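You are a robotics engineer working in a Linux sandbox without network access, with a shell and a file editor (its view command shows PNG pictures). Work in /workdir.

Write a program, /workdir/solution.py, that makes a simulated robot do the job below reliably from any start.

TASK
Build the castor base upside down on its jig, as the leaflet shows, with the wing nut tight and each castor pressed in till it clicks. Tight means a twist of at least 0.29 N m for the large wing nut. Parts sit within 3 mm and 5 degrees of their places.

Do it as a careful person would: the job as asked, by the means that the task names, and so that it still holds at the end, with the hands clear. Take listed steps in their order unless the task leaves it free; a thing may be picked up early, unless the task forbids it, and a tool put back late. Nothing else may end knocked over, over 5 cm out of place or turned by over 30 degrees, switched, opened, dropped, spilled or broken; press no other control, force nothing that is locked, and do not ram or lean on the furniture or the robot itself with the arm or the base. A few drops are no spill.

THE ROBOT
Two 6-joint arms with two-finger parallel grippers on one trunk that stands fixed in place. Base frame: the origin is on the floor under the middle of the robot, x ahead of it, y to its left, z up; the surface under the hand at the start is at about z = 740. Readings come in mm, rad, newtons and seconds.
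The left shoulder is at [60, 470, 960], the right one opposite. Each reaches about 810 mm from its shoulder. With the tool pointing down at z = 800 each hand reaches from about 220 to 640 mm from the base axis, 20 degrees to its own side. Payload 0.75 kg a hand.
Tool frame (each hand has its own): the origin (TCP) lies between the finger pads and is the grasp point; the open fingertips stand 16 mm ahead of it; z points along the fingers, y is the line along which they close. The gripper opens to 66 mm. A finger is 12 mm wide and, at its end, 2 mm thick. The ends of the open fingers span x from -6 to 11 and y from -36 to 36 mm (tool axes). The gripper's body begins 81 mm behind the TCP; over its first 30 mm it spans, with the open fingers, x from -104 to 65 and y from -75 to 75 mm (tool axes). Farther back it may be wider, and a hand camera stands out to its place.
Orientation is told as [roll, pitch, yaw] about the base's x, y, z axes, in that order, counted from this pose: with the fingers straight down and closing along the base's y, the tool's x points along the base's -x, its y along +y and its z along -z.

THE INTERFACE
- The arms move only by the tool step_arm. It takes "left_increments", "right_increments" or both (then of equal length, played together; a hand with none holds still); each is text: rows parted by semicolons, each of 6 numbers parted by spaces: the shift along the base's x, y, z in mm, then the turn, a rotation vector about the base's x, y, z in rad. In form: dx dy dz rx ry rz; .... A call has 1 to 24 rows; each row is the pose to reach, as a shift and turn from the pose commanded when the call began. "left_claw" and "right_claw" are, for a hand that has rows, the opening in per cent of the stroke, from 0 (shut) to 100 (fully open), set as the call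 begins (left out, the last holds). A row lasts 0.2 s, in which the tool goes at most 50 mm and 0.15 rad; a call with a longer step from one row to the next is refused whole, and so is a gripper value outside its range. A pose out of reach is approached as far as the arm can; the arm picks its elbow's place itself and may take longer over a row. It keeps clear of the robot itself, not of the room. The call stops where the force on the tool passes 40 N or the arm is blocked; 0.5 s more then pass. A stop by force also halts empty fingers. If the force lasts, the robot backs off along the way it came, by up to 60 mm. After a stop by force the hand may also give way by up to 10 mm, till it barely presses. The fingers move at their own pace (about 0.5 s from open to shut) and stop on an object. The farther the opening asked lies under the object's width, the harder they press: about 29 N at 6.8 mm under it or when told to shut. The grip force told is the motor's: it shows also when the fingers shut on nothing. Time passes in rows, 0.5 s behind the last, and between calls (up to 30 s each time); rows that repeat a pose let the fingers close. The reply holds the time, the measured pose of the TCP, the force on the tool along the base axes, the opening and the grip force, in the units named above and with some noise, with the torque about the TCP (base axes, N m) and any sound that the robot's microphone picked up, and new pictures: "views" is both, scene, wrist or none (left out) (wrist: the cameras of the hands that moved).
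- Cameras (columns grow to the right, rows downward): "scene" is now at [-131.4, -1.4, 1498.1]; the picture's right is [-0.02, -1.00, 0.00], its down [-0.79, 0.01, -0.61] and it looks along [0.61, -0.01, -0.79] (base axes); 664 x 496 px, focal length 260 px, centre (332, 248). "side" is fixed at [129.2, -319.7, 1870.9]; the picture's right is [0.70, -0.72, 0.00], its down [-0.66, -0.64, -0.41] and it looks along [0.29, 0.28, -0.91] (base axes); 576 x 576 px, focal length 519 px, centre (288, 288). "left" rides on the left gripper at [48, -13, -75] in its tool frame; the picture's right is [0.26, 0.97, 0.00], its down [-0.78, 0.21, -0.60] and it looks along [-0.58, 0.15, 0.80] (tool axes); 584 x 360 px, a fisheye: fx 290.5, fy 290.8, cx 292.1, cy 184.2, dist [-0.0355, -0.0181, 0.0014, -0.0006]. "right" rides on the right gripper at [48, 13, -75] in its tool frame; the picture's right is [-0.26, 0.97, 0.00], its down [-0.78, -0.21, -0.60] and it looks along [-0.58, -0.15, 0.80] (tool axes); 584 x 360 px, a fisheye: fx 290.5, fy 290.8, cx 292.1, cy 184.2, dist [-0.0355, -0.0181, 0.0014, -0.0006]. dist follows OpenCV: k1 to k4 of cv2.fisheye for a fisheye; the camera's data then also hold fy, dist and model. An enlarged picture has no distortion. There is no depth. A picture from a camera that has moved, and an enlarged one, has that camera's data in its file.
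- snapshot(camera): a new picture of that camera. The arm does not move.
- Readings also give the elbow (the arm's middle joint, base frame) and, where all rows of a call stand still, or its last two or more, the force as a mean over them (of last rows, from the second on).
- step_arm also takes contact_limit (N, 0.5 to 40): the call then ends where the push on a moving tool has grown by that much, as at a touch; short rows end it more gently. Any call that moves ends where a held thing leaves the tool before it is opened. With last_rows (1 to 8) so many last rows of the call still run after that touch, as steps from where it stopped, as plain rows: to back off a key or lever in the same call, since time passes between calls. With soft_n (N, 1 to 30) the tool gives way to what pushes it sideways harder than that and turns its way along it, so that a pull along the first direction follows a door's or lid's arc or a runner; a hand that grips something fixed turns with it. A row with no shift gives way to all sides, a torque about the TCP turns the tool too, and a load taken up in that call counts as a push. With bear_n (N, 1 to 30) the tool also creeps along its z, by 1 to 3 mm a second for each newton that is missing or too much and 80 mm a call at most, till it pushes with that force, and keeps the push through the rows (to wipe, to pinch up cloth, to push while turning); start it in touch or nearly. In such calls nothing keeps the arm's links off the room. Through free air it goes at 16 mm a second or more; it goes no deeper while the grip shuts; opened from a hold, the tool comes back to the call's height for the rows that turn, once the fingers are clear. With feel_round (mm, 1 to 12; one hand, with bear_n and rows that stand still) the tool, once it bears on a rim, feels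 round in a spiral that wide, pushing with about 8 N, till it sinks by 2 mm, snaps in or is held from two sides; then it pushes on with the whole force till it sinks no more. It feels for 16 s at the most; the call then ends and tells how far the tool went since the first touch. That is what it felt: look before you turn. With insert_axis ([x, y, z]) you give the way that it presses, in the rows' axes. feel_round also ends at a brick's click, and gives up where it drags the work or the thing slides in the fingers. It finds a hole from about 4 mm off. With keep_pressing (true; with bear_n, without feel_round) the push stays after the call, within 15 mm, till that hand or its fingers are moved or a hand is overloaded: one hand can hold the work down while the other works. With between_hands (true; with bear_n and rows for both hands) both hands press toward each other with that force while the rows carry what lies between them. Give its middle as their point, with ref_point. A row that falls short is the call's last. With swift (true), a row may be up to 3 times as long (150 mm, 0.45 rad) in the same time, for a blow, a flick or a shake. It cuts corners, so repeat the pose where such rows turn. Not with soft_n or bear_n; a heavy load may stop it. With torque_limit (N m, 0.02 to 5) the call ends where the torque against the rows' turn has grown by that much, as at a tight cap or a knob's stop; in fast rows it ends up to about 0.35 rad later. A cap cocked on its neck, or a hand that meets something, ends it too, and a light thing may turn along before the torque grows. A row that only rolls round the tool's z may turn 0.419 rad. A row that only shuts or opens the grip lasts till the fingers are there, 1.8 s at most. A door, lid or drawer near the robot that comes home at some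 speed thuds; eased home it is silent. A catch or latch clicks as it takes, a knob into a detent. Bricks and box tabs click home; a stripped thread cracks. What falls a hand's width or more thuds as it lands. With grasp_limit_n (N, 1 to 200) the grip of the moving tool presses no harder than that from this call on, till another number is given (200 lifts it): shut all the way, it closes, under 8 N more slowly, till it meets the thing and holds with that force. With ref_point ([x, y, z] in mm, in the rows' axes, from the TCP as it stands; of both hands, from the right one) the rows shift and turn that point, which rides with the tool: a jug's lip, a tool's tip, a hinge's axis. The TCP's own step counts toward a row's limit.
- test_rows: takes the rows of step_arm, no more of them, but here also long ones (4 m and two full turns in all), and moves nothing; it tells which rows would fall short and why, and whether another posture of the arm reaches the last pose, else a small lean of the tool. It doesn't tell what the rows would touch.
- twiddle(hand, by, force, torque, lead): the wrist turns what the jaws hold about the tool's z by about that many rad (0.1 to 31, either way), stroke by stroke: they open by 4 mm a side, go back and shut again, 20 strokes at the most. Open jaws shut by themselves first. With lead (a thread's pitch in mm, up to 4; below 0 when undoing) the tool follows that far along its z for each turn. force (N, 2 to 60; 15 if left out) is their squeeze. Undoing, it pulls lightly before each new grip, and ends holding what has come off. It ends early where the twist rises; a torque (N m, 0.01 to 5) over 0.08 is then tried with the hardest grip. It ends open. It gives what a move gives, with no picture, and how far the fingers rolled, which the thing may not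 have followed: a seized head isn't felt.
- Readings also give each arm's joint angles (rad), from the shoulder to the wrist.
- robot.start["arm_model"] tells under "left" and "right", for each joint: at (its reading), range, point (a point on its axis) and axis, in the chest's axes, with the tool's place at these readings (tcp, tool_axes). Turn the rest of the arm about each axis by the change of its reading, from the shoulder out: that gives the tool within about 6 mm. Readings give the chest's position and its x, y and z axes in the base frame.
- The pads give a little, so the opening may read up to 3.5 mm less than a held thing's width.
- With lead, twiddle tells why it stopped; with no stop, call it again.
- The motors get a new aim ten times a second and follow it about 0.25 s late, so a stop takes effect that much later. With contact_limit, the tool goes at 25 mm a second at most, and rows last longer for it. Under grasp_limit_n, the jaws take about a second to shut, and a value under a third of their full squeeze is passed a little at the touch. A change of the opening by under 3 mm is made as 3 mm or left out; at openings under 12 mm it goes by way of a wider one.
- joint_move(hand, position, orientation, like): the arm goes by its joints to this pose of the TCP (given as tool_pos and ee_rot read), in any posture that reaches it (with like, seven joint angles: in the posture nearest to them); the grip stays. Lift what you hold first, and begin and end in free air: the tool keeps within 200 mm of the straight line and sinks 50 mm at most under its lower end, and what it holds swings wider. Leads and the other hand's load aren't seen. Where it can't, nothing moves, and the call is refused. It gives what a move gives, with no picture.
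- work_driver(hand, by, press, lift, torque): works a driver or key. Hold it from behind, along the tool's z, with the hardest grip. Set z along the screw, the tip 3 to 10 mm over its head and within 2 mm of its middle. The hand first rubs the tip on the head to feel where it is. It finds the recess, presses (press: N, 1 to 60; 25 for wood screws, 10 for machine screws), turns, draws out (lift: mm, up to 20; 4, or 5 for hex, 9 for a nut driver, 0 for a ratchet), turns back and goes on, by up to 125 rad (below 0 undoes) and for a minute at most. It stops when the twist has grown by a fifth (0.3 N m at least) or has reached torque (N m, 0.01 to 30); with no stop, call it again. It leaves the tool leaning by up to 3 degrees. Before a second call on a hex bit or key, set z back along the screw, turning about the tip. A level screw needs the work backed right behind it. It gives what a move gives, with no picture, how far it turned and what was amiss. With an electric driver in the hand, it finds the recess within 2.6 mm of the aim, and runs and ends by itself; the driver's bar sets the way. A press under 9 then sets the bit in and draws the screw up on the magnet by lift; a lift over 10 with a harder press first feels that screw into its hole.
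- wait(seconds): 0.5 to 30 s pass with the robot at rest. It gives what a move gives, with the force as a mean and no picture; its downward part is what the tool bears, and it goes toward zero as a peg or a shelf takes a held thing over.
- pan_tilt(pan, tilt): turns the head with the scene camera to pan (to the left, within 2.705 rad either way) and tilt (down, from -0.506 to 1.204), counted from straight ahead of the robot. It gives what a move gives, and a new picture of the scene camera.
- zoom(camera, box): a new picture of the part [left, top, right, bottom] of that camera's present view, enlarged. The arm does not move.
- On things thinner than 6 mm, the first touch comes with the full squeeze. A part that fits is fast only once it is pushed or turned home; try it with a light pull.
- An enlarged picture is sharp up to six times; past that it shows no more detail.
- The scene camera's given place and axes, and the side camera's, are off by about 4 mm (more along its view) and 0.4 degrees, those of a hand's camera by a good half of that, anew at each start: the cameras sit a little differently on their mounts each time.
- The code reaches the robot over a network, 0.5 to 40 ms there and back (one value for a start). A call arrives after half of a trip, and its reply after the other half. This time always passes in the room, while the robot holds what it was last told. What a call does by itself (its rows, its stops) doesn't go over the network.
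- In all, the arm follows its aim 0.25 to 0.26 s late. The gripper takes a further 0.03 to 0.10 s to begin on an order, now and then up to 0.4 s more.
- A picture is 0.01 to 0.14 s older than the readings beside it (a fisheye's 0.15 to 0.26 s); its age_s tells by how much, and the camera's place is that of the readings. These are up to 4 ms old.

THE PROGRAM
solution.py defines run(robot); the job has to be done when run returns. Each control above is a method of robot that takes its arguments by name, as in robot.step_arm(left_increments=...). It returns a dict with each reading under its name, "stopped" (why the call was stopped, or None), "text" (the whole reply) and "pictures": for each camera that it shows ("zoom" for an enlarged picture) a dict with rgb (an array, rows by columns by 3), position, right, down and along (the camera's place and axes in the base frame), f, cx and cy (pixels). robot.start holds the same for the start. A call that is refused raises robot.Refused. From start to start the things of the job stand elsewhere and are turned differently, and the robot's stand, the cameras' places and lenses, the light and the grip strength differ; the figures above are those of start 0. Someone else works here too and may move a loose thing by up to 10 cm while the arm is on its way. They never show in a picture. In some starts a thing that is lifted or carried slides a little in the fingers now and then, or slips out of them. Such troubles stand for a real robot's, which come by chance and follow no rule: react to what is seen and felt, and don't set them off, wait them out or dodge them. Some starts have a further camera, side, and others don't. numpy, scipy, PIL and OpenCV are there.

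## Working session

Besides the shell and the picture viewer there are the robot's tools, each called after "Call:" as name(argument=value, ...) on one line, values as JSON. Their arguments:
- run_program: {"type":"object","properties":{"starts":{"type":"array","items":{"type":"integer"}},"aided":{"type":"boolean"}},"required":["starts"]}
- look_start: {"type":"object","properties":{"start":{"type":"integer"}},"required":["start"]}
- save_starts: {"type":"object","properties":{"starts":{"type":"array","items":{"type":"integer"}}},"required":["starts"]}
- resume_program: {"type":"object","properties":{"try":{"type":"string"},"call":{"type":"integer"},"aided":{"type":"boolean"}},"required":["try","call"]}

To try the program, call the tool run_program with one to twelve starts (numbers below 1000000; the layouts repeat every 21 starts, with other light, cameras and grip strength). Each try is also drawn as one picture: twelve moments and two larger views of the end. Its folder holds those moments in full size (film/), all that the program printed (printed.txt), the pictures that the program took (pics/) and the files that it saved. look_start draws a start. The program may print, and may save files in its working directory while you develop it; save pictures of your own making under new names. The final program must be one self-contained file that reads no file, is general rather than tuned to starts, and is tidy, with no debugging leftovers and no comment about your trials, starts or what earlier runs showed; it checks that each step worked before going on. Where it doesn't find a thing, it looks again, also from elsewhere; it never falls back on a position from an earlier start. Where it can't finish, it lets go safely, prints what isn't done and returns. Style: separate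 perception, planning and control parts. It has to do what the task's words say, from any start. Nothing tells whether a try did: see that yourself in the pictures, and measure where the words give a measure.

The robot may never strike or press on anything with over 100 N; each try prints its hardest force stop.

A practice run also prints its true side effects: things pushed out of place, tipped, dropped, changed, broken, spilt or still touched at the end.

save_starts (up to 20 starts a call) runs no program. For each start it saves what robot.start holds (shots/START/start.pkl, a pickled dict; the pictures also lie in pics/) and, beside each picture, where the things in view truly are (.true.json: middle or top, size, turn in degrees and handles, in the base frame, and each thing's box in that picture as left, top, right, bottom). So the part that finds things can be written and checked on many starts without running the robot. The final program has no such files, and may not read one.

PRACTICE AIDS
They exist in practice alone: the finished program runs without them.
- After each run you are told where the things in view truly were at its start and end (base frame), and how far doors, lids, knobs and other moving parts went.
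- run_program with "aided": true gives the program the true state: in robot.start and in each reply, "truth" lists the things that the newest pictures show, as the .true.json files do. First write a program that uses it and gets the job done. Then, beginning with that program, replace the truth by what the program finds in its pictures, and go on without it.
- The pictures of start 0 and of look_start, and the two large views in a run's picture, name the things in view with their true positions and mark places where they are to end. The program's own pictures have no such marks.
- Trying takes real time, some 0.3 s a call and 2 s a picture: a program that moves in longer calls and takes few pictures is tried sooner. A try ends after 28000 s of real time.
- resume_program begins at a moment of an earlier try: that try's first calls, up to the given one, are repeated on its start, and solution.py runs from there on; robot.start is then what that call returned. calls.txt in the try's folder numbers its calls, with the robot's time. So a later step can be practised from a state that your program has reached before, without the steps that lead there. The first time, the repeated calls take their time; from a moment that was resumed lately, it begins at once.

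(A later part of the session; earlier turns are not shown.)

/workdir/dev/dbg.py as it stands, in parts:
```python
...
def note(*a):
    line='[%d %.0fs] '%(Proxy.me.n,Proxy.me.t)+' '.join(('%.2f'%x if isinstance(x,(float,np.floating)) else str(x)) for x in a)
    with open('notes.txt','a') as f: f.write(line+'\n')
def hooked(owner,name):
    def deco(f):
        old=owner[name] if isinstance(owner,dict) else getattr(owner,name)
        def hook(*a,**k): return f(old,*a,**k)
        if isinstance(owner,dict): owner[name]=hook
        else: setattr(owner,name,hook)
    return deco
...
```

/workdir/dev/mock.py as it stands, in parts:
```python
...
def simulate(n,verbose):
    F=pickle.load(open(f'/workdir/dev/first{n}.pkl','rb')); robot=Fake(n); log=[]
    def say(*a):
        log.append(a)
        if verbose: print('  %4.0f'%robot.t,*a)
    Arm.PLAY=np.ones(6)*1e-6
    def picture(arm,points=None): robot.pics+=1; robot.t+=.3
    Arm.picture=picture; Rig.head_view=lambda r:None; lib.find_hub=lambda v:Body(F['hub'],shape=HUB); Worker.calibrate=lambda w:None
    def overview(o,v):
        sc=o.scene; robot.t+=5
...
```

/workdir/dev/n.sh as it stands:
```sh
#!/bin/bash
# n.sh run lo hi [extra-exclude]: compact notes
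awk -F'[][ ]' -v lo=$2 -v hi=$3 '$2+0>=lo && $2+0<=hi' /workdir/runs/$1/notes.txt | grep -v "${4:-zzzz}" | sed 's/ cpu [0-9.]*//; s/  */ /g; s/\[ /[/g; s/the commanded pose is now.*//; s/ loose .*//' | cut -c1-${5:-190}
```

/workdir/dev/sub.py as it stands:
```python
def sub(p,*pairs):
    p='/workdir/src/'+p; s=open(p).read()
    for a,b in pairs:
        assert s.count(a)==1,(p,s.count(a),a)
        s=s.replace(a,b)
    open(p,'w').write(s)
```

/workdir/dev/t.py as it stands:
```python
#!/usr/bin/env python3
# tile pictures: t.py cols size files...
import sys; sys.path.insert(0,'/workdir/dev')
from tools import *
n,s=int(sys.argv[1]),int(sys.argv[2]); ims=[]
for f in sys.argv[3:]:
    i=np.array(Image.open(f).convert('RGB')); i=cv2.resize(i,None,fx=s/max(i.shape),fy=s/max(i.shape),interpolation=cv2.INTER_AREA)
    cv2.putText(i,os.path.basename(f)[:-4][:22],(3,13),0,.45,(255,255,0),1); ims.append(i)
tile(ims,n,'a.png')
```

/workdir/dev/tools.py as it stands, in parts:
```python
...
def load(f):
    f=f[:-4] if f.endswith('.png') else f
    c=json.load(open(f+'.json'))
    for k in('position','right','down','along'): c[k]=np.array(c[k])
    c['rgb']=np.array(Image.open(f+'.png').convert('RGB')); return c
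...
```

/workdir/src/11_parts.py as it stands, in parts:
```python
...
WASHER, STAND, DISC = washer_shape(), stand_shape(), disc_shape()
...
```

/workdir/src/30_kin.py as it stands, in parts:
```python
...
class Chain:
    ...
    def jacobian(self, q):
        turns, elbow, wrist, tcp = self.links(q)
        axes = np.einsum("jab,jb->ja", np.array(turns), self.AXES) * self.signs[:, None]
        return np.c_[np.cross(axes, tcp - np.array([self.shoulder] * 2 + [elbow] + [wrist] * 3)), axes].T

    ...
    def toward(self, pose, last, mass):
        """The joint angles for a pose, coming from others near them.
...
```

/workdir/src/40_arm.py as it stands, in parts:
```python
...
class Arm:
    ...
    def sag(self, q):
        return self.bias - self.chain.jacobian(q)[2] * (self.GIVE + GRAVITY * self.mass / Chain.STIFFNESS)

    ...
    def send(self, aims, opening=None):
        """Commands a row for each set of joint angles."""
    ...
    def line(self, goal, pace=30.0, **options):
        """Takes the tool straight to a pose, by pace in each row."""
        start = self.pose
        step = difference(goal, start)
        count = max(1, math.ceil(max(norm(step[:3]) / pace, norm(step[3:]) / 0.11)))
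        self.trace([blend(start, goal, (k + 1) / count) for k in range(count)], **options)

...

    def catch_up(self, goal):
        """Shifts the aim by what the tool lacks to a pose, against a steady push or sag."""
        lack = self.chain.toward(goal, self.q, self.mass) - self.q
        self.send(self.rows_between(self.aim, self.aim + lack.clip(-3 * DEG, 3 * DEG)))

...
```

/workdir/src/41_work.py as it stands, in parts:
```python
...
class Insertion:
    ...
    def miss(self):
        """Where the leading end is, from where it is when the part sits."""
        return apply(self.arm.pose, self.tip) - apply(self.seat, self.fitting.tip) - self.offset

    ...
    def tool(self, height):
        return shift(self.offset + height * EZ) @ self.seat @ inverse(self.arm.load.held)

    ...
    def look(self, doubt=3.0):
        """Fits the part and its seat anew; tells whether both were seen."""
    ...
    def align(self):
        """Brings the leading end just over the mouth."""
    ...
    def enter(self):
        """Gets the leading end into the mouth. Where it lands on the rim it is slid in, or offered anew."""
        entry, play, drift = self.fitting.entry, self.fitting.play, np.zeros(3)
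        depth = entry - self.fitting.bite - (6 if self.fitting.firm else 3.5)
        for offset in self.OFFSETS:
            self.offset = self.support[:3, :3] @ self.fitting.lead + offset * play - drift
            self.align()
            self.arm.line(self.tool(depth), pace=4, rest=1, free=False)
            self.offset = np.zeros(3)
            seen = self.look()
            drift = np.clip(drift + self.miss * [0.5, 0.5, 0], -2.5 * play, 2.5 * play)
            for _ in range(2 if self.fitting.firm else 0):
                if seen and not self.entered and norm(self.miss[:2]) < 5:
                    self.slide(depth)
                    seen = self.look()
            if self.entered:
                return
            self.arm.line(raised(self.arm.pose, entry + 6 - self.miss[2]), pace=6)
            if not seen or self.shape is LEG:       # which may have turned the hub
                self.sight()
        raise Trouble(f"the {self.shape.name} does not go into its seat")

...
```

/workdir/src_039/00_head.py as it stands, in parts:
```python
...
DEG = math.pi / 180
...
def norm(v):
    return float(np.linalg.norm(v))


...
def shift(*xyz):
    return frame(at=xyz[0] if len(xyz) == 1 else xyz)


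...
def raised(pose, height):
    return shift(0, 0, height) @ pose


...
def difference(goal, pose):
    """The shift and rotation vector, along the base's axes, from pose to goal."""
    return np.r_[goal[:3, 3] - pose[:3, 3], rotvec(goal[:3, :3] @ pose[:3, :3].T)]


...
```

```bash
cd /workdir && cp -r src src_040 && cat dev/sub.py && python3 - <<'E'
import sys; sys.path.insert(0,'/workdir/dev')
from sub import sub
sub('40_arm.py',('''    def catch_up(self, goal):''','''    def rummage(self, goal):
        """Lowers the tool slowly to a pose, while the wrist rocks it to and fro and the waist sweeps it sideways."""
        q, share = self.chain.toward(goal, self.q, self.mass), np.linspace(0, 1, 48)
        play, levers = self.play(q), np.linalg.norm(self.chain.jacobian(q)[:2], axis=0)
        first = np.where(abs(q - self.q) > 0.1 * DEG, self.q - self.sag(q) + np.sign(q - self.q) * play, self.aim)
        aims = first + np.interp(share, (0, 0.15, 1), (0, 0.5, 1))[:, None] * (q - self.q)
        aims[:, 4] += (1.6 / levers[4] + play[4]) * np.sin(share * 16 * math.pi)
        aims[:, 0] += (1.2 / levers[0] + play[0]) * np.sin(np.interp(share, (0.3, 1), (0, 2 * math.pi)))
        self.send(list(aims))

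    def catch_up(self, goal):'''))
sub('41_work.py',('''        entry, play, drift = self.fitting.entry, self.fitting.play, np.zeros(3)
        depth = entry - self.fitting.bite - (6 if self.fitting.firm else 3.5)
        for offset in self.OFFSETS:
            self.offset = self.support[:3, :3] @ self.fitting.lead + offset * play - drift
            self.align()
            self.arm.line(self.tool(depth), pace=4, rest=1, free=False)
''','''        entry, play, firm, drift = self.fitting.entry, self.fitting.play, self.fitting.firm, np.zeros(3)
        depth = entry - self.fitting.bite - (6 if firm else 3.5)
        for offset in self.OFFSETS if firm else np.zeros((12, 3)):
            self.offset = self.support[:3, :3] @ self.fitting.lead + offset * play - drift
            self.align()
            if firm:
                self.arm.line(self.tool(depth), pace=4, rest=1, free=False)
            else:
                self.arm.rummage(self.tool(depth))
'''),('''            for _ in range(2 if self.fitting.firm else 0):''','''            for _ in range(2 if firm else 0):'''))
E
cat > dev/exp_w.py <<'E'
@hooked(Worker,'finish')
def _(old,w,ins):
    if ins.shape is not WASHER: return old(w,ins)
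    rng=np.random.default_rng(1)
    for k in range(8):
        note('ENTERED',k,ins.miss)
        ins.arm.line(raised(ins.arm.pose,ins.fitting.entry+9-ins.miss[2]),pace=4)
        ins.arm.line(shift(*rng.uniform(-12,12,2),8)@ins.arm.pose,pace=8,rest=1)
        ins.look(); ins.enter()
    raise KeyboardInterrupt
@hooked(Arm,'rummage')
def _(old,arm,goal):
    old(arm,goal); note('  rummage',difference(arm.pose,goal)*U)
E
dev/mk.sh "$(cat dev/exp_w.py)" "RESUME='/workdir/runs/040_start27/st/0411.pkl'"
```

```text
def sub(p,*pairs):
    p='/workdir/src/'+p; s=open(p).read()
    for a,b in pairs:
        assert s.count(a)==1,(p,s.count(a),a)
        s=s.replace(a,b)
    open(p,'w').write(s)
built
```

Call:
resume_program(try="040_start27", call=411)

```text
start 27: the program ran to its end; ended at 1567 s after 949 calls; force stops 0; side effects: none; picture: runs/041_start27/film.png
truly, at the start (base frame, mm): stool leg middle [329.0, 413.0, 760.0], turned 88.0 degrees; castor bush middle [535.0, -264.0, 752.0], turned 53.0 degrees; stool leg middle [282.0, 213.0, 760.0], turned -91.0 degrees; castor bush middle [478.0, -359.0, 752.0], turned 115.0 degrees; stool leg middle [445.0, 321.0, 760.0], turned 78.0 degrees; castor bush middle [461.0, -242.0, 752.0], turned 27.0 degrees; stool leg middle [541.0, 403.0, 760.0], turned 91.0 degrees; castor bush middle [707.0, -170.0, 752.0], turned 5.0 degrees; stool leg middle [666.0, 295.0, 760.0], turned -140.0 degrees; castor bush middle [559.0, -114.0, 764.0], turned -171.0 degrees; clamp disc middle [665.0, -250.0, 748.0], turned -90.0 degrees; clamp washer middle [330.0, -250.0, 763.0], turned -90.0 degrees; stool castor middle [300.0, -455.0, 761.0], turned -95.0 degrees; stool castor middle [379.0,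 -219.0, 761.0], turned -6.0 degrees; stool castor middle [484.0, -501.0, 761.0], turned 66.0 degrees; stool castor middle [560.0, -458.0, 761.0], turned 50.0 degrees
truly, at the end (base frame, mm): stool leg middle [379.0, -4.0, 782.0], turned -171.0 degrees; castor bush middle [535.0, -264.0, 752.0], turned 53.0 degrees; stool leg middle [476.0, -106.0, 782.0], turned -102.0 degrees; castor bush middle [478.0, -359.0, 752.0], turned 115.0 degrees; stool leg middle [607.0, -46.0, 782.0], turned -30.0 degrees; castor bush middle [461.0, -242.0, 752.0], turned 27.0 degrees; stool leg middle [590.0, 98.0, 782.0], turned 42.0 degrees; castor bush middle [707.0, -170.0, 752.0], turned 5.0 degrees; stool leg middle [447.0, 125.0, 782.0], turned 116.0 degrees; castor bush middle [391.0, -504.0, 752.0], turned 20.0 degrees; clamp disc middle [500.0, 15.0, 810.0], turned -66.0 degrees; clamp washer middle [283.0, -270.0, 755.0], turned -42.0 degrees; stool castor middle [300.0, -455.0, 761.0], turned -95.0 degrees; stool castor middle [379.0, -200.0, 761.0], turned -19.0 degrees; stool castor middle [484.0, -501.0, 761.0], turned 66.0 degrees; stool castor middle [560.0, -458.0, 761.0], turned 50.0 degrees
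Trying again: the right arm does not get to where it is needed.
Trying again: no place was found for the washer.
Trying again: the fingers did not close on the washer as planned.
Not done: 1 x washer not fitted; 1 x wing nut not fitted; 5 x bush not fitted; 5 x castor not fitted; wing nut not tight.
```

```bash
cd /workdir; dev/n.sh 041_start27 411 950 "find_\|sync" 150 | head -120
```

```text
[411 428s] MOVE right washer [344.3 -247.7 763.1] cost 4.6 
[415 432s] refine washer s0.79 n105 d[-4.4 -3.8 0.6 -0.1 1. 0. ] 
[417 436s] refine washer s0.84 n78 d[0.3 2.3 -1.7 1.2 -0.3 -0. ] 
[417 436s] seated_slot None
[423 442s] grasp 50 tilt 22 q [0.62 0.63 1.73 0.09 1.22 0.07] miss [2.2 -2.1 -1.5 -0.8 0.9 0.1] width 28.8 of 30.0 F [0. 0.7 10.9]
[424 443s] lift [-0. 0.2 30.2 0.6 -0.1 0.6] res 6.00
[428 450s] look miss [-3.6 0.9 20.2] rot [0.8 0. -0.1] F [4.6 5.5 -0.2] w 28.8 m 139
[430 453s] TROUBLE Trouble the right arm does not get to where it is needed ['fit_one', 'carry_out', '_', 'carry_out', 'seat', 'sight', 'travel']
[442 471s] TROUBLE Trouble no place was found for the washer ['recover', 'put_down']
[459 478s] overview turned -101.5 fitted 6 missing {'washer': 1}
[463 486s] close_view turned -101.5 fitted 6 missing {}
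[463 486s] MOVE right washer [339.5 -248.8 762.6] cost 4.8 
[465 492s] refine washer LOST s0.00 n0 d[0. 0. 0. 0. 0. 0.] 
[467 498s] close_view turned -101.5 fitted 6 missing {'washer': 1}
[467 498s] TROUBLE Mislaid the washer is not where it was ['fit_one', 'carry_out', '_', 'carry_out', 'sight']
[481 502s] overview turned -101.5 fitted 6 missing {'washer': 1}
[485 510s] close_view turned -101.5 fitted 6 missing {'washer': 1}
[487 512s] close_view turned -101.5 fitted 6 missing {}
[487 512s] MOVE right washer [465.4 -176. 803.6] cost 4.6 
[491 518s] refine washer LOST s0.00 n0 d[0. 0. 0. 0. 0. 0.] 
[493 522s] close_view turned -101.5 fitted 6 missing {}
[493 522s] TROUBLE Mislaid the washer is not where it was ['fit_one', 'carry_out', '_', 'carry_out', 'sight']
[507 527s] overview turned -101.5 fitted 6 missing {'washer': 1}
[511 535s] close_view turned -101.5 fitted 6 missing {}
[511 535s] MOVE left washer [317.8 -17.6 801.8] cost 4.9 
[517 546s] refine washer LOST s0.00 n0 d[0. 0. 0. 0. 0. 0.] 
[523 557s] close_view turned -101.5 fitted 6 missing {'washer': 1}
[523 557s] TROUBLE Mislaid the washer is not where it was ['fit_one', 'carry_out', '_', 'carry_out', 'sight']
[537 562s] overview turned -101.5 fitted 6 missing {'washer': 1}
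[541 572s] close_view turned -101.5 fitted 6 missing {'washer': 1}
[545 576s] close_view turned -101.5 fitted 6 missing {}
[545 576s] MOVE right washer [337.6 -251.1 760.2] cost 5.5 
[549 580s] refine washer s0.81 n101 d[2.6 1.3 6.6 1.3 -2.6 -2.1] 
[549 580s] seated_slot None
[554 585s] grasp 408 tilt 13 q [0.68 0.31 2.27 -0.09 0.39 0.23] miss [1.2 -2. 0. -0. 0.1 -0.5] width 9.0 of 30.0 F [-2. -0.2 6.1]
[554 585s] TROUBLE Trouble the fingers did not close on the washer as planned ['fit_one', 'carry_out', '_', 'carry_out', '_', 'grasp']
[573 594s] overview turned -101.5 fitted 6 missing {'washer': 1}
[577 603s] close_view turned -101.5 fitted 6 missing {'washer': 1}
[581 607s] close_view turned -101.5 fitted 6 missing {'washer': 1}
[587 618s] close_view turned -101.5 fitted 6 missing {}
[587 618s] MOVE right washer [326.3 -39.7 763.1] cost 6.4 
[593 633s] refine washer LOST s0.00 n0 d[0. 0. 0. 0. 0. 0.] 
[595 637s] close_view turned -101.5 fitted 6 missing {'washer': 1}
[595 637s] TROUBLE Mislaid the washer is not where it was ['fit_one', 'carry_out', '_', 'carry_out', 'sight']
[609 642s] overview turned -101.5 fitted 6 missing {'washer': 1}
[613 651s] close_view turned -101.5 fitted 6 missing {}
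[613 651s] MOVE right washer [465.1 -169.1 805.4] cost 4.3 
[617 657s] refine washer LOST s0.00 n0 d[0. 0. 0. 0. 0. 0.] 
[619 661s] close_view turned -101.5 fitted 6 missing {'washer': 1}
[619 661s] TROUBLE Mislaid the washer is not where it was ['fit_one', 'carry_out', '_', 'carry_out', 'sight']
[633 666s] overview turned -101.5 fitted 6 missing {'washer': 1}
[637 675s] close_view turned -101.5 fitted 6 missing {'washer': 1}
[641 679s] close_view turned -101.5 fitted 6 missing {}
[641 679s] MOVE left washer [314.4 -16.1 804.7] cost 3.5 
[647 691s] refine washer LOST s0.00 n0 d[0. 0. 0. 0. 0. 0.] 
[653 703s] close_view turned -101.5 fitted 6 missing {}
[653 703s] TROUBLE Mislaid the washer is not where it was ['fit_one', 'carry_out', '_', 'carry_out', 'sight']
[667 709s] overview turned -101.5 fitted 6 missing {'washer': 1}
[671 718s] close_view turned -101.5 fitted 6 missing {}
[671 718s] MOVE right washer [467.1 -168.7 804.7] cost 4.3 
[675 724s] refine washer LOST s0.00 n0 d[0. 0. 0. 0. 0. 0.] 
[677 729s] close_view turned -101.5 fitted 6 missing {'washer': 1}
[677 729s] TROUBLE Mislaid the washer is not where it was ['fit_one', 'carry_out', '_', 'carry_out', 'sight']
[691 734s] overview turned -101.5 fitted 6 missing {'washer': 1}
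[695 742s] close_view turned -101.5 fitted 6 missing {'washer': 1}
[699 746s] close_view turned -101.5 fitted 6 missing {'washer': 1}
[703 751s] close_view turned -101.5 fitted 6 missing {'washer': 1}
[707 755s] close_view turned -101.5 fitted 6 missing {'washer': 1}
[711 760s] close_view turned -101.5 fitted 6 missing {}
[711 760s] MOVE right washer [470.5 -180.6 803.9] cost 4.6 
[715 765s] refine washer LOST s0.00 n0 d[0. 0. 0. 0. 0. 0.] 
[717 769s] close_view turned -101.5 fitted 6 missing {'washer': 1}
[717 769s] TROUBLE Mislaid the washer is not where it was ['fit_one', 'carry_out', '_', 'carry_out', 'sight']
[731 774s] overview turned -101.5 fitted 6 missing {'washer': 1}
[735 782s] close_view turned -101.5 fitted 6 missing {'washer': 1}
[737 784s] close_view turned -101.5 fitted 6 missing {'washer': 1}
[739 786s] close_view turned -101.5 fitted 6 missing {'washer': 1}
[743 791s] close_view turned -101.5 fitted 6 missing {'washer': 1}
[747 795s] close_view turned -101.5 fitted 6 missing {'washer': 1}
[751 799s] close_view turned -101.5 fitted 6 missing {'washer': 1}
[757 808s] close_view turned -101.5 fitted 6 missing {'washer': 1}
[764 820s] close_view turned -101.5 fitted 6 missing {'washer': 1}
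[770 831s] close_view turned -101.5 fitted 6 missing {'washer': 1}
[776 841s] close_view turned -101.5 fitted 6 missing {'washer': 1}
[782 851s] close_view turned -101.5 fitted 6 missing {'washer': 1}
[788 860s] close_view turned -101.5 fitted 6 missing {'washer': 1}
[792 864s] close_view turned -101.5 fitted 6 missing {'washer': 1}
[798 872s] close_view turned -101.5 fitted 6 missing {'washer': 1}
[804 881s] close_view turned -101.5 fitted 6 missing {'washer': 1}
[810 889s] close_view turned -101.5 fitted 6 missing {'washer': 1}
[814 894s] close_view turned -101.5 fitted 6 missing {'washer': 1}
[818 899s] close_view turned -101.5 fitted 6 missing {'washer': 1}
[822 903s] close_view turned -101.5 fitted 6 missing {'washer': 1}
[826 908s] close_view turned -101.5 fitted 6 missing {'washer': 1}
[830 912s] close_view turned -101.5 fitted 6 missing {'washer': 1}
[834 915s] close_view turned -101.5 fitted 6 missing {'washer': 1}
[838 920s] close_view turned -101.5 fitted 6 missing {'washer': 1}
[852 924s] overview turned -101.5 fitted 6 missing {'washer': 1}
[856 932s] close_view turned -101.5 fitted 6 missing {'washer': 1}
[858 934s] close_view turned -101.5 fitted 6 missing {}
[858 934s] MOVE left washer [318.2 -18.9 802.8] cost 4.4 
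[864 946s] refine washer LOST s0.00 n0 d[0. 0. 0. 0. 0. 0.] 
[870 957s] close_view turned -101.5 fitted 6 missing {'washer': 1}
[870 957s] TROUBLE Mislaid the washer is not where it was ['fit_one', 'carry_out', '_', 'carry_out', 'sight']
[884 962s] overview turned -101.5 fitted 6 missing {'washer': 1}
[888 972s] close_view turned -101.5 fitted 6 missing {'washer': 1}
[892 977s] close_view turned -101.5 fitted 6 missing {'washer': 1}
[898 987s] close_view turned -101.5 fitted 6 missing {}
[898 987s] MOVE right washer [326.4 -39.9 763. ] cost 6.6 
[904 1003s] refine washer LOST s0.00 n0 d[0. 0. 0. 0. 0. 0.] 
[906 1006s] close_view turned -101.5 fitted 6 missing {}
[906 1006s] TROUBLE Mislaid the washer is not where it was ['fit_one', 'carry_out', '_', 'carry_out', 'sight']
[920 1011s] overview turned -101.5 fitted 6 missing {}
[920 1011s] MOVE right washer [465.9 -168.8 805.3] cost 4.3 
[924 1021s] refine washer LOST s0.00 n0 d[0. 0. 0. 0. 0. 0.] 
[926 1025s] close_view turned -101.5 fitted 6 missing {'washer': 1}
[926 1025s] TROUBLE Mislaid the washer is not where it was ['fit_one', 'carry_out', '_', 'carry_out', 'sight']
[940 1030s] overview turned -101.5 fitted 6 missing {'washer': 1}
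[944 1038s] close_view turned -101.5 fitted 6 missing {'washer': 1}
[948 1043s] close_view turned -101.5 fitted 6 missing {}
```

```bash
cd /workdir && dev/n.sh 041_start27 423 445 zzz 220; dev/n.sh 040_start27 425 434 zzz 220; python3 - <<'E'
import pickle,numpy as np
np.set_printoptions(precision=2,suppress=True,linewidth=200)
L=pickle.load(open('/workdir/runs/041_start27/log.pkl','rb'))
for e in L:
    if 425<=e.get('n',0)<=432:
        r=e['reply']; print(e['n'],e['name'],e['where'],r.get('right_joint angles'),r.get('right_tool_pos'),r.get('right_ft_force'),len(e['args'].get('right_increments','').split(';')))
E
python3 dev/t.py 3 600 runs/041_start27/s/0428.jpg runs/040_start27/s/0429.jpg runs/040_start27/s/0431.jpg runs/040_start27/s/0433.jpg runs/040_start27/s/0439.jpg runs/040_start27/s/0448.jpg
```

```text
[423 442s] grasp 50 tilt 22 q [0.62 0.63 1.73 0.09 1.22 0.07] miss [2.2 -2.1 -1.5 -0.8 0.9 0.1] width 28.8 of 30.0 F [0. 0.7 10.9]
[424 443s] lift [-0. 0.2 30.2 0.6 -0.1 0.6] res 6.00
[426 450s] sync right moved [-0.9 -1.6 -0.4 -0.4 0.6 -0.3] bias was [-0.1 0.2 0.3 -0. 0.2 0.2] miss [-1.7 -0.1 -5.4 -0.4 0.5 0.2] strength 14.0 res 2.5 True
[428 450s] find_load washer s0.84 n75 d[-2.2 0.8 0.4 1. -0.4 -0.3] 
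[428 450s] find_support hub LOST s0.00 n0 d[0. 0. 0. 0. 0. 0.] 
[428 450s] look miss [-3.6 0.9 20.2] rot [0.8 0. -0.1] F [4.6 5.5 -0.2] w 28.8 m 139
[430 453s] TROUBLE Trouble the right arm does not get to where it is needed ['fit_one', 'carry_out', '_', 'carry_out', 'seat', 'sight', 'travel']
[434 464s] sync right moved [-1.5 -1.1 -0.2 -0.5 0.5 -0.1] bias was [0. 0.4 -0.4 -0. 0.5 0.2] miss [-1.5 -2.7 1.4 -0.2 0.1 -0.1] strength 14.0 res 6.0 True
[442 471s] TROUBLE Trouble no place was found for the washer ['recover', 'put_down']
[425 444s] lift [1.7 2.5 29.8 1.1 -0.7 0.8] res 5.94
[427 450s] sync right moved [-3.1 -2.3 -0.9 -0.7 1.2 -0.7] bias was [-0.1 0. 0.3 -0. 0.6 0.4] miss [-0.9 0.1 0.5 -0.1 0. 0.1] strength 14.0 res 2.5 True
[429 451s] find_load washer s0.84 n77 d[-2.1 1. 0.4 0.7 0.1 -0. ] 
[429 451s] find_support hub LOST s0.00 n0 d[0. 0. 0. 0. 0. 0.] 
[429 451s] look miss [-2.9 1.1 26. ] rot [0.6 0.2 0.1] F [-0.5 -0.6 0. ] w 28.8 m 138
[431 453s] find_load washer s0.84 n76 d[-0.1 -0. -0.2 -0.4 0.6 0. ] 
[431 453s] find_support hub LOST s0.00 n0 d[0. 0. 0. 0. 0. 0.] 
[431 453s] look miss [-28.5 46.6 24.9] rot [0.9 -0. 0.1] F [0.5 1.4 1.1] w 28.8 m 167
[433 455s] find_load washer s0.81 n76 d[-0. 0. -0. -0.5 0.5 -0. ] 
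[433 455s] find_support hub s0.60 n233 d[-4.6 -1.3 -2.7 0.4 -0. -0. ] 
[433 455s] look miss [29.3 -42. 29. ] rot [-0.1 0.4 -0.2] F [8.6 5.4 -1.1] w 28.8 m 108
425 step_arm ['_', 'carry_out', 'seat', 'sight', 'travel', 'follow', 'send'] [0.768, 1.028, 0.0, 0.66, 0.178, 1.134, 2.719] [504.2, 3.6, 842.2] [-2.7, -3.2, 1.1] 24
426 joint_move ['_', 'carry_out', 'seat', 'sight', 'travel', '_', 'sync'] [0.768, 1.028, 0.0, 0.656, 0.176, 1.148, 2.728] [503.2, 2.0, 841.9] [1.6, 1.7, -0.8] 1
427 step_arm ['carry_out', '_', 'carry_out', 'seat', 'sight', 'travel', 'send'] [0.768, 1.028, 0.0, 0.658, 0.176, 1.145, 2.728] [503.6, 2.2, 842.2] [4.6, 5.5, -0.2] 2
428 zoom ['carry_out', 'seat', 'sight', '_', 'look', 'look_at_load', 'picture'] None None None 1
429 step_arm ['_', 'carry_out', 'seat', 'sight', 'travel', 'follow', 'send'] [0.85, 1.239, 0.0, 0.239, 0.134, 1.337, 2.845] [479.4, 47.2, 841.3] [-1.5, -2.2, 1.1] 5
430 step_arm ['_', 'carry_out', 'seat', 'sight', 'travel', 'follow', 'send'] [0.848, 1.215, 0.0, 0.232, 0.133, 1.344, 2.84] [482.3, 48.3, 859.8] [-1.2, -2.1, 0.8] 3
431 step_arm ['run', '_', 'step', 'recover', 'relax', 'follow', 'send'] [0.848, 1.215, 0.0, 0.229, 0.133, 1.344, 2.84] [482.7, 48.5, 860.9] [-1.1, -1.1, 0.4] 1
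432 step_arm ['run', 'run', '_', 'step', 'recover', 'grip', 'send'] [0.848, 1.215, 0.0, 0.229, 0.133, 1.344, 2.84] [482.8, 48.5, 861.0] [-1.3, -0.7, -0.3] 1
```

View /workdir/viz/a.png

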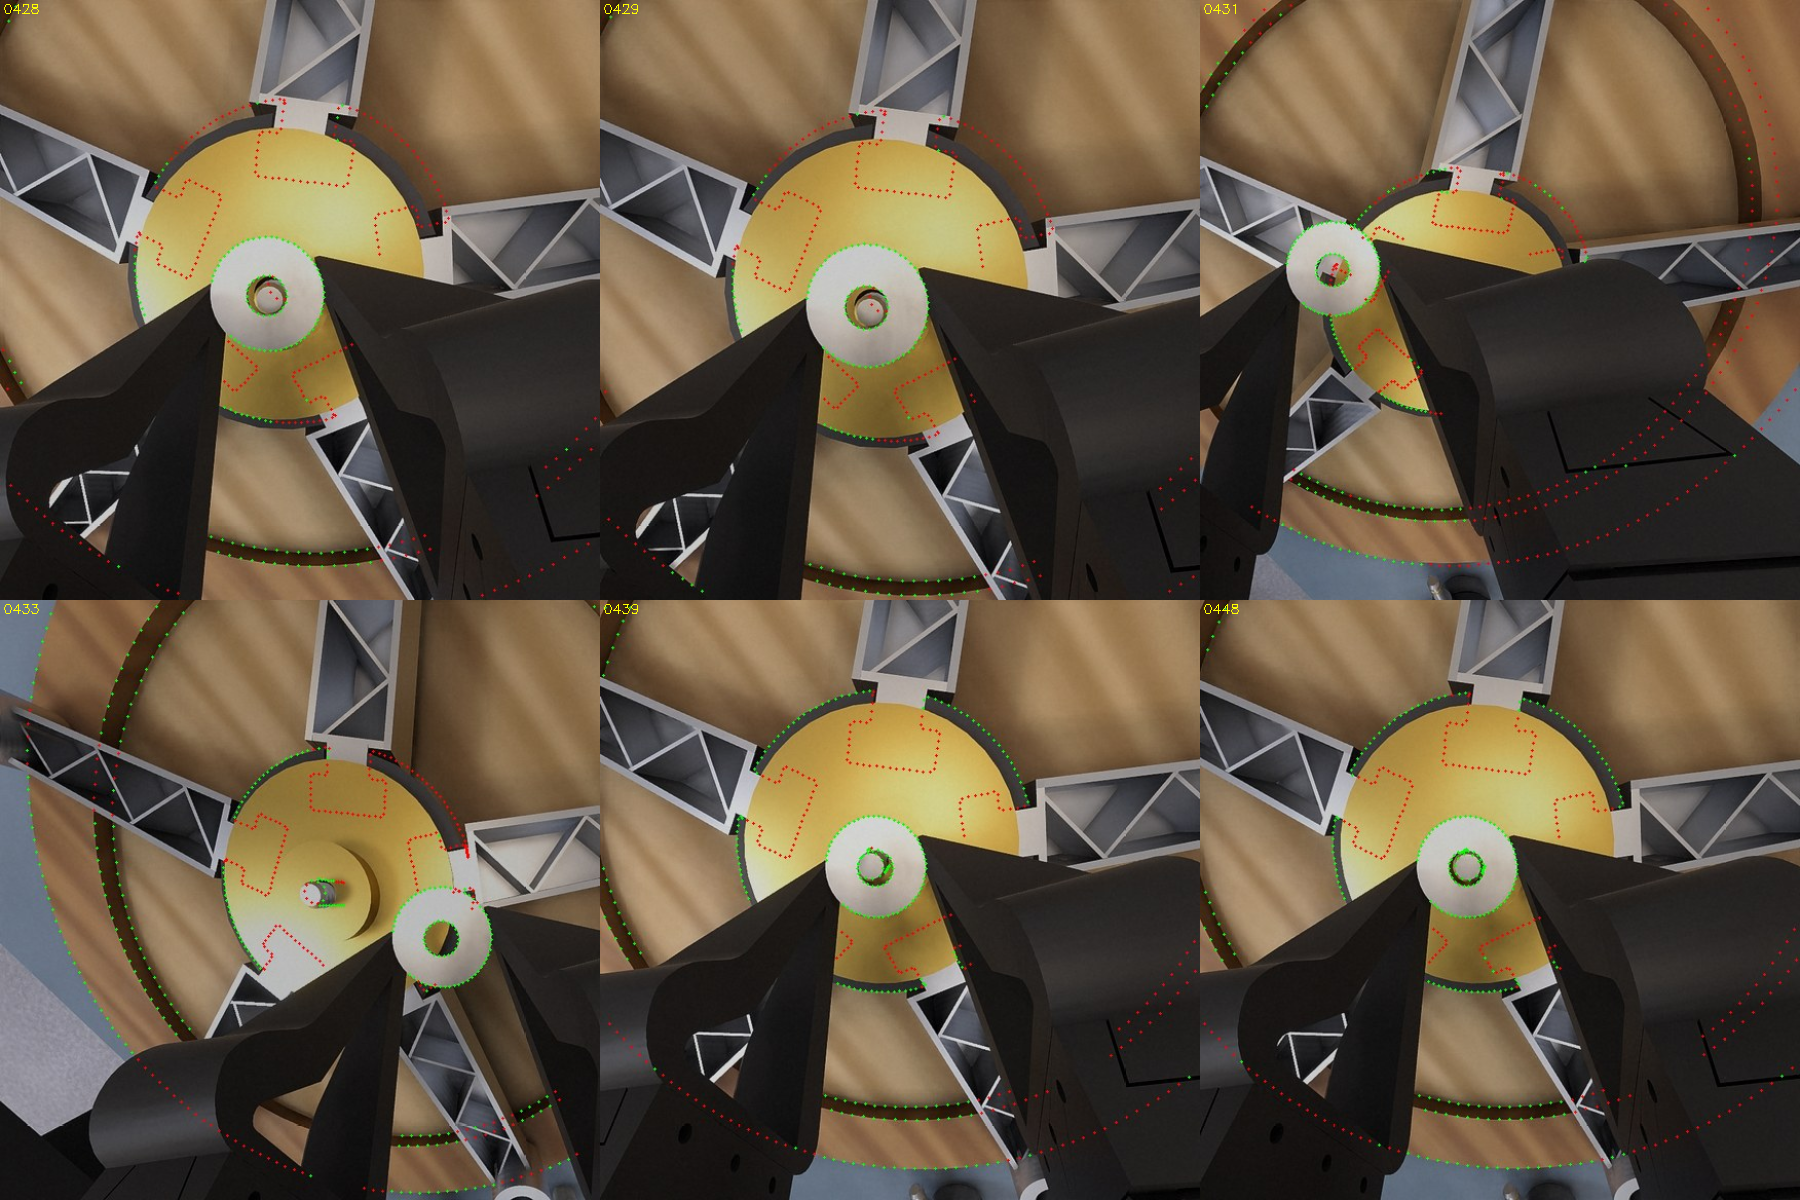

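```bash
cd /workdir && cat src/23_survey.py; cat dev/lib.py dev/reg.py
```

```text
def stitch(pictures):
    """One picture out of enlarged parts of the same camera's view."""
    f = pictures[0]["f"]
    boxes = np.array([np.r_[-p["cx"], -p["cy"], np.shape(p["rgb"])[1] - p["cx"],
                            np.shape(p["rgb"])[0] - p["cy"]] * f / p["f"] for p in pictures])
    low = boxes[:, :2].min(0) + 2
    size = (boxes[:, 2:].max(0) - 2 - low).astype(int)
    rgb = np.zeros((size[1], size[0], 3), np.uint8)
    for picture, box in zip(pictures, boxes):
        scale = f / picture["f"]
        cv2.warpAffine(np.ascontiguousarray(picture["rgb"]),
                       np.c_[np.eye(2) * scale, box[:2] - low + (scale - 1) / 2],
                       tuple(size), rgb, cv2.INTER_LINEAR, cv2.BORDER_TRANSPARENT)
    return dict(pictures[0], rgb=rgb, cx=-low[0], cy=-low[1])


class Colours:
    """A view's colours, as they differ from that of the bare work top, which many of some pixels show."""

    def __init__(self, view, samples):
        colour = np.log(cv2.GaussianBlur(view.rgb.astype(np.float32), (0, 0), 2) + 10)
        smooth = view.tensor(2.0)[..., ::2].sum(2) < FAINT ** 2
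        spots = tuple(samples.astype(int).T[::-1])
        usual = self.commonest(colour[spots][smooth[spots]] if smooth[spots].any() else colour[spots])
        colour -= usual
        self.light, self.warmth = colour.mean(2), colour[..., 0] - colour[..., 2]
        tint = np.linalg.norm(colour - self.light[..., None], axis=2) / max(norm(usual - usual.mean()), 0.08)
        patches = cv2.connectedComponents((smooth & (tint < 1.1)).astype(np.uint8), connectivity=4)[1]
        area, plain = np.bincount(patches.ravel()), smooth & (tint < 0.7)
        self.shaded = (tint < 0.9) & (self.light > -0.9) & (self.light < 0.2)
        tint, light = (np.bincount(patches.ravel(), part.ravel()) / np.maximum(area, 1) for part in (tint, self.light))
        bare = (area > 300) & (tint < 0.55) & (light > -0.6) & (light < 0.25) & (np.arange(len(area)) > 0)
        self.bare = bare[patches]
        broad = cv2.morphologyEx((self.bare & plain).astype(np.uint8), cv2.MORPH_OPEN, round_kernel(8))
        count, patches = cv2.connectedComponents(broad)
        self.top = (np.bincount(patches[spots], minlength=count) > 3)[patches] & (broad > 0)

    @staticmethod
    def commonest(colours):
        hues = colours - 0.85 * colours.mean(1, keepdims=True)
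        alike = np.linalg.norm(hues[:, None] - hues, axis=-1) < 0.06
        return np.median(colours[alike[alike.sum(1).argmax()]], 0)

    def like(self, shape):
        """The pixels that have a colour which a part may have."""
        darkest, lightest, coldest, warmest = TONES[shape]
        return ((self.light > darkest) & (self.light < lightest) & ~self.bare
                & (self.warmth > coldest) & (self.warmth < warmest))


def all_round(count):
    """Directions that are spread evenly over the sphere."""
    rise = (np.arange(count) + 0.5) / count * 2 - 1
    angles = np.arange(count) * math.pi * (3 - math.sqrt(5))
    return np.c_[np.sqrt(1 - rise ** 2)[:, None] * np.c_[np.cos(angles), np.sin(angles)], rise]


def pitched(step):
    """Directions all round in a shape's x-z plane."""
    return [(math.sin(angle * DEG), 0, math.cos(angle * DEG)) for angle in range(0, 360, step)]


TONES = {LEG: (-3, 3, -0.3, 0.5), DISC: (-1, 1, 0.65, 3), CASTOR: (-3, -0.25, -0.1, 0.5),
         WASHER: (-0.3, 1, 0, 0.6), BUSH: (-0.25, 3, 0.05, 0.6), NUT: (-1, 1, -0.3, 0.6)}
USUAL_RESTS = {     # in the order of the search: large parts first
    LEG: resting(LEG, [EZ], 72), DISC: resting(DISC, [EZ], 1), CASTOR: resting(CASTOR, [EY, -EY], 24),
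    WASHER: resting(WASHER, [EZ], 1), BUSH: np.r_[resting(BUSH, [EZ, -EZ], 1), resting(BUSH, [(1, 0, 0.2)], 18)],
    NUT: resting(NUT, [EZ], 12, 2)}
ODD_RESTS = {
    LEG: resting(LEG, [EY, -EY, (0.07, 0, -1), (0.15, 0, 1), (-0.15, 0, 1)], 72),
    DISC: resting(DISC, [(0.2, 0, 1), (0.4, 0, 1), (0.36, 0, -1), -EZ], 12),
    CASTOR: resting(CASTOR, [*pitched(15), *all_round(40)], 18),
    BUSH: resting(BUSH, pitched(20)[1:9], 18), NUT: resting(NUT, all_round(40), 14),
    WASHER: resting(WASHER, [(0.3, 0, 1), (0.7, 0, 1)], 10)}
SWIVELS = np.array([    # the turns of a castor that leave its wheels as they are, in six groups
    shift(AXLE) @ turn(EY, np.arange(first, first + 120, 4) * DEG) @ turn(EZ, flip) @ shift(-AXLE)
    for first in (0, 120, 240) for flip in (0, math.pi)])
FIXTURE_RESTS = {RACK: resting(RACK, [EZ], 120, 2), PEG_BOARD: resting(PEG_BOARD, [EZ], 120, 2),
                 STAND: resting(STAND, [EZ], 8, 4), LEAFLET: turn(EZ, np.arange(-24, 25) * DEG)}


def observe(view, shape, pose, spread, covers=(), reach=0, widths=(5, 3, 2, 1.3, 1, 1)):
    """A shape fitted to a view, from a pose that may be off by reach, among some other bodies."""
    body, others = Body(pose, spread, shape), view.covers
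    view.covers = others + [(cover.shape, cover.pose, False) for cover in covers]
    if reach:
        depth = apply(inverse(view.camera.pose) @ pose, shape.middle)[2]
        offset, _ = best_offset(view, [body], reach * view.f / depth)
        body.pose = shift(view.camera.pose[:3, :2] @ offset * depth / view.f) @ pose
    fit([(view, [body])], widths)
    view.covers = others
    return body


def best_of(bodies):
    return max(bodies, key=lambda body: body.evidence)


def look_alikes(view, body, covers):
    """For a castor whose wheels fit, the likeliest poses with its fork turned about them."""
    if body.shape is not CASTOR or body.support < 0.42:
        return []
    covers = [other for other in covers if norm(other.centre - body.centre) < other.shape.radius + 70]
    width = max(1.5, 0.7 * view.f / norm(body.centre - view.camera.pose[:3, 3]))
    forks = [best_of(observe(view, CASTOR_FORK, pose, None, covers, widths=(width,)) for pose in group)
             for group in body.pose @ SWIVELS]
    return [fork.pose for fork in sorted(forks, key=lambda fork: -fork.evidence)[:3]]


def locate(view, shape, poses, spread, covers, reach):
    """The best fit from the first of some poses or, if that is poor, from any of them; or None."""
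    covers = [body for body in covers if norm(body.centre - poses[0][:3, 3]) < body.shape.radius + 170]
    widths = (8, 5, 3, 2, 1.3, 1, 1)
    fits = [observe(view, shape, poses[0], spread, covers),
            observe(view, shape, poses[0], spread, covers, reach, widths)]
    if best_of(fits).support < 0.64:
        fits += [observe(view, shape, pose, spread, covers, reach, widths) for pose in poses[1:]]
    if best_of(fits).support < 0.68:
        fits += [observe(view, shape, pose, level_spread(pose, 3, 1.5, 0.06, 0.15), covers)
                 for pose in look_alikes(view, best_of(fits), covers)]
    body = best_of(fits)
    return body if body.support > 0.5 and body.seen > 20 else None


def find_hub(view):
    """The hub on its jig, anywhere before the robot, or None."""
    box = np.array(list(itertools.product((350, 720), (-300, 300), [TABLE + 45])))
    matches = EdgeMap(view).search(HUB, resting(HUB, [EZ], 12, 5), outlined(view, [box]), 6)
    hubs = [observe(view, HUB, pose, level_spread(pose, 8, 8, 0.007, 0.2), widths=(8, 5, 3, 2, 1.3, 1, 1))
            for _, poses in matches[:2] for pose in poses[:1]]
    if not hubs or best_of(hubs).support < 0.55:
        return None
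    pose = best_of(hubs).pose
    place = view.on_level(view.project(pose[:3, 3]), TABLE)
    return Body(frame(rot(EZ * heading(pose[:, 0])), place), shape=HUB)


class Survey:
    """What one view of the work top shows, apart from the things that are known already."""

    def __init__(self, edges, supports, known, region, colours, phantoms):
        """Parts may lie on the supports, but not on the other known things. Phantoms are not found again."""
        self.view, self.edges, self.colours = edges.view, edges, colours
        self.eye = self.view.camera.pose[:3, 3]
        self.phantoms = [body for body in phantoms if norm(body.found_from - self.eye) < 30]
        self.known, self.found, self.region = supports + known, [], region.copy()
        for body in self.known:
            self.explain(body, body in supports)

    def explain(self, body, support=False):
        """Takes a thing out of the search; the leaflet with the parts that are drawn on it."""
        if body.shape is LEAFLET:
            self.region &= ~silhouette(self.view, [body])
        if not support and body.shape is not DISC:
            mask = silhouette(self.view, [body], 2)
            self.edges.blank(mask)
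            self.region &= ~mask
        elif len(body.shape.edges):
            self.edges.erase(body)

    def fixtures(self):
        behind = self.known[0].pose[:3, 3] + list(itertools.product((250, 450), (-200, 200), [LEAFLET.middle[2]]))
        for shape, rests in FIXTURE_RESTS.items():
            region = outlined(self.view, [behind]) if shape is LEAFLET else self.region
            matches = self.edges.search(shape, rests, region, 12)
            bodies = [observe(self.view, shape, poses[0], level_spread(poses[0], 5, 1, 0.004, 0.05),
                              widths=(3, 2, 1.3, 1)) for _, poses in matches[:3]]
            if bodies and best_of(bodies).support > 0.5:
                self.known.append(best_of(bodies))
                self.explain(self.known[-1], True)
        return [body for body in self.known if body.shape in FIXTURE_RESTS]

    def strange(self):
        """The pixels that show neither the bare work top nor a thing that is known."""
        return ~self.colours.bare & ~silhouette(self.view, self.known + self.found, 12)

    def parts(self, wanted, weakest):
        """Finds up to so many loose parts of each shape, first in their usual rests, then in any.

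        weakest is the least support that a fit in any rest has to have.
        """
        for rests, least in ((USUAL_RESTS, 0.6), (ODD_RESTS, weakest)):
            for shape, count in wanted.items():
                missing = count - sum(body.shape is shape for body in self.found)
                if missing > 0:
                    self.look_for(shape, rests[shape] if rests is USUAL_RESTS
                                  else np.r_[USUAL_RESTS[shape], rests[shape]], missing, least)
        return self.found

    def likely_region(self, shape, like):
        """Where a part's middle may be: among pixels of its colour, but not on some broad thing."""
        if shape is LEG:
            return self.region & like
        scale = self.view.f / norm(self.eye - self.known[0].centre)
        broad = cv2.morphologyEx(self.strange().astype(np.uint8), cv2.MORPH_OPEN,
                                 np.ones((round(30 * scale), round(200 * scale)), np.uint8))
        like = like & self.region & (broad == 0)
        return self.region & (cv2.blur(like.astype(np.float32), (round(shape.radius * 0.7 * scale),) * 2) > 0.25)

    def look_for(self, shape, rests, count, least):
        floor, like = Relief(self.known + self.found).widened(-3), self.colours.like(shape)
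        matches = self.edges.search(shape, rests, self.likely_region(shape, like), 30 + 8 * count)
        matches = [(score, poses, apply(poses[0], shape.middle)) for score, poses in matches if score > 0.45]
        bodies = []
        while matches and len(bodies) < count + 8 and sum(b.support > 0.62 for b in bodies) < count:
            score, _, place = matches[0]
            same = [norm(other - place) < min(30, shape.radius) for _, _, other in matches]
            rivals = [pose for (other, poses, _), near in zip(matches, same) if near and other > score - 0.06
                      for pose in poses]
            matches = [match for match, near in zip(matches, same) if not near]
            bodies.append(self.examine(shape, rivals[:8], floor))
            if not self.credible(bodies[-1], like):
                bodies[-1].support = 0.0
        for body in sorted(bodies, key=lambda body: 0.2 * self.share(self.colours.shaded, body) - body.support):
            column, row = self.view.project(body.centre).clip(0, self.view.size - 1).astype(int)
            if count > 0 and body.support > least and self.region[row, column]:
                body.found_from = self.eye
                self.found.append(body)
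                self.explain(body)
                count -= 1

    def share(self, mask, body):
        """How much of a body's outline some pixels fill."""
        return mask[silhouette(self.view, [body])].mean()

    def credible(self, body, like):
        """Whether a fit shows enough, has the colour of its part and has not led astray before."""
        edge_on = body.shape is WASHER and abs(body.pose[:3, 2] @ unit(self.eye - body.centre)) < 0.4
        return (body.seen > 30 and not edge_on and self.share(like, body) >= 0.4 and not any(
            other.shape is body.shape and norm(other.centre - body.centre) < 10 for other in self.phantoms))

    def examine(self, shape, poses, floor):
        """The best fit from some matches, and from the turns of that fit that look much like it."""
        covers = self.known + self.found
        body = best_of(self.settled(shape, pose, floor, covers) for pose in poses)
        return best_of([body] + [self.settled(shape, pose, floor, covers)
                                 for pose in look_alikes(self.view, body, covers)])

    def settled(self, shape, pose, floor, covers):
        """Fits a match, once it is moved along its ray till it lies on what is under it."""
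        ray = self.eye - apply(pose, shape.middle)
        moves = np.outer(np.arange(-30, 90), ray / ray[2])
        points = apply(pose, shape.points) + moves[:, None]
        clear = (points[..., 2] - floor[Relief.cells(points)]).min(1) > -0.8
        pose = shift(moves[clear.argmax()]) @ pose
        return observe(self.view, shape, pose, level_spread(pose, 4, 1.5, 0.06, 0.2), covers,
                       widths=(3, 2, 1.3, 1, 1))
import glob,sys
sys.path.insert(0,'/workdir/dev')
for _f in sorted(glob.glob('/workdir/src/*.py')): exec(compile(open(_f).read(),_f,'exec'))
exec(compile(open('/workdir/dev/store.py').read(),'store','exec'))
from tools import load,pics,tile,rect
import pickle,json,time,os
def draw(view,bodies,scale=1,crop=None,gamma=1,pad=15):
    im=cv2.resize((255*(view.rgb/255.)**gamma).astype(np.uint8),None,fx=scale,fy=scale,interpolation=cv2.INTER_CUBIC); allp=[]
    for b in bodies:
        pl,tg,_=visible_edges(view,b,bodies)
        if not len(pl): continue
        px,n,_=edge_pixels(view,b,pl,tg); o,t=match_edges(view,px,n,1.)
        if crop is None or crop is True or b is crop: allp.append(px)
        for p,tt in zip(px,t):
            q=(p+.5)*scale-.5
            cv2.circle(im,(int(round(q[0])),int(round(q[1]))),1,(0,255,0) if tt>.4 else (255,0,0),-1)
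    if crop is not None and allp:
        a=np.vstack(allp); lo=np.maximum((a.min(0)-pad)*scale,0).astype(int); hi=((a.max(0)+pad)*scale).astype(int)
        im=im[lo[1]:hi[1],lo[0]:hi[0]]
    return im
def shapefit(build,P,sight,free,iters=6,widths=(3,2,1.3,1,1,1),prior=3.):
    """build(P)->dict name->Shape; sight: [(view,[bodies with .kind])]; fits params `free` with all poses"""
    for it in range(iters):
        S=build(P)
        for v,g in sight:
            for b in g: b.shape=S[b.kind]
        dS=[build({**P,k:P[k]+1e-3}) for k in free]
        bodies=[b for b in dict.fromkeys(b for v,g in sight for b in(v.camera,*g)) if b.spread is not None]
        sl={b:slice(6*i,6*i+6) for i,b in enumerate(bodies)}; n=6*len(bodies); N=np.zeros((n+len(free),)*2); g_=np.zeros(len(N))
        N[n:,n:]=np.eye(len(free))/prior**2; w=widths[min(it,len(widths)-1)]; res=[]
        for b in bodies:
            W=np.linalg.inv(b.spread); N[sl[b],sl[b]]=W; g_[sl[b]]=W@untwist(inverse(b.pose)@b.guess)
        for v,g in sight:
            for b in g:
                pl,tg,num=visible_edges(v,b,g)
                if not len(pl): continue
                px,nm,loc=edge_pixels(v,b,pl,tg); o,t=match_edges(v,px,nm,w)
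                s=np.c_[nm,-(nm*loc[:,:2]).sum(1)/loc[:,2]]*v.f/loc[:,2:]
                J=np.zeros((len(pl),len(N))); own=s@(v.camera.pose[:3,:3].T@b.pose[:3,:3])
                if v.camera in sl: J[:,sl[v.camera]]=np.c_[-s,np.cross(s,loc)]
                if b in sl: J[:,sl[b]]=np.c_[own,np.cross(pl,own)]
                eye=apply(inverse(b.pose),v.camera.pose[:3,3])
                for k,d in enumerate(dS):
                    p2,_,n2=d[b.kind].facing(eye); m=dict(zip(n2,p2))
                    dp=np.array([m.get(i,p)-p for i,p in zip(num,pl)])/1e-3; dp[np.abs(dp).max(1)>500]=0
                    J[:,n+k]=(dp*own).sum(1)
                Wt=J.T*(t/w**2); N+=Wt@J; g_+=Wt@o; res.append(np.c_[o,t])
        C=np.linalg.inv(N); st=C@g_
        for b in bodies: b.pose=b.pose@twist(st[sl[b]])
        for k,name in enumerate(free): P[name]+=st[n+k]
    r=np.vstack(res); print('rms',np.sqrt((r[:,0]**2*r[:,1]).sum()/r[:,1].sum()).round(3),'trust',r[:,1].mean().round(2))
    print({k:(round(float(P[k]),2),round(float(np.sqrt(C[n+i,n+i])),2)) for i,k in enumerate(free)})
    S=build(P)
    for v,g in sight:
        for b in g: b.shape=S[b.kind]
    return S
def kb(kind,S,pose,spread=None):
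    b=Body(pose,spread,S[kind]); b.kind=kind; return b
import sys; sys.path.insert(0,'/workdir/dev')
from mosaic import *
from truth import truth
NAMES={'stool leg':LEG,'castor bush':BUSH,'clamp disc':DISC,'clamp washer':WASHER,'stool castor':CASTOR}
def check(tag,n,sc,t0):
    out=[]; left=list(sc.loose)
    for t in truth(n%21):
        s=NAMES.get(t['name'])
        if s:
            m=np.array(t['centre']); bs=[b for b in left if b.shape is s]
            b=min(bs,key=lambda b:norm(b.centre-m)) if bs else None
            d=norm(b.centre-m) if b else 999
            if d>(17 if s is CASTOR else 9): out.append((s.name,m.round().tolist(),round(d)))
    t=sc.top-sc.centre
    print(tag,'%.0fs'%(time.time()-t0),'top',t[:,0].min().round(),t[:,0].max().round(),t[:,1].min().round(),t[:,1].max().round(),'area %.2f'%(cv2.contourArea(np.float32(np.c_[t[:,0].clip(None,340),t[:,1]]))/595/1200),'fix',len(sc.fixtures),'miss',{s.name:c for s,c in sc.missing().items() if c},out,'weak',[(b.shape.name,round(b.support,2)) for b in sc.loose if b.support<.6],flush=True)
for a in sys.argv[1:]:
    t0=time.time()
    if a.isdigit():
        n=int(a); v=View(mosaic(n)); sc=Scene(Body(pickle.load(open(f'/workdir/dev/scene{n}.pkl','rb'))['hub'],shape=HUB)); Observer(sc).overview(v)
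    else:
        n=int(a.split('start')[1]); o,v,_=fetch(sorted(glob.glob(a+'/o/*overview*'))[0]); sc=o.scene; sc.phantoms=[]; o.overview(v)
    check(a,n,sc,t0)
```

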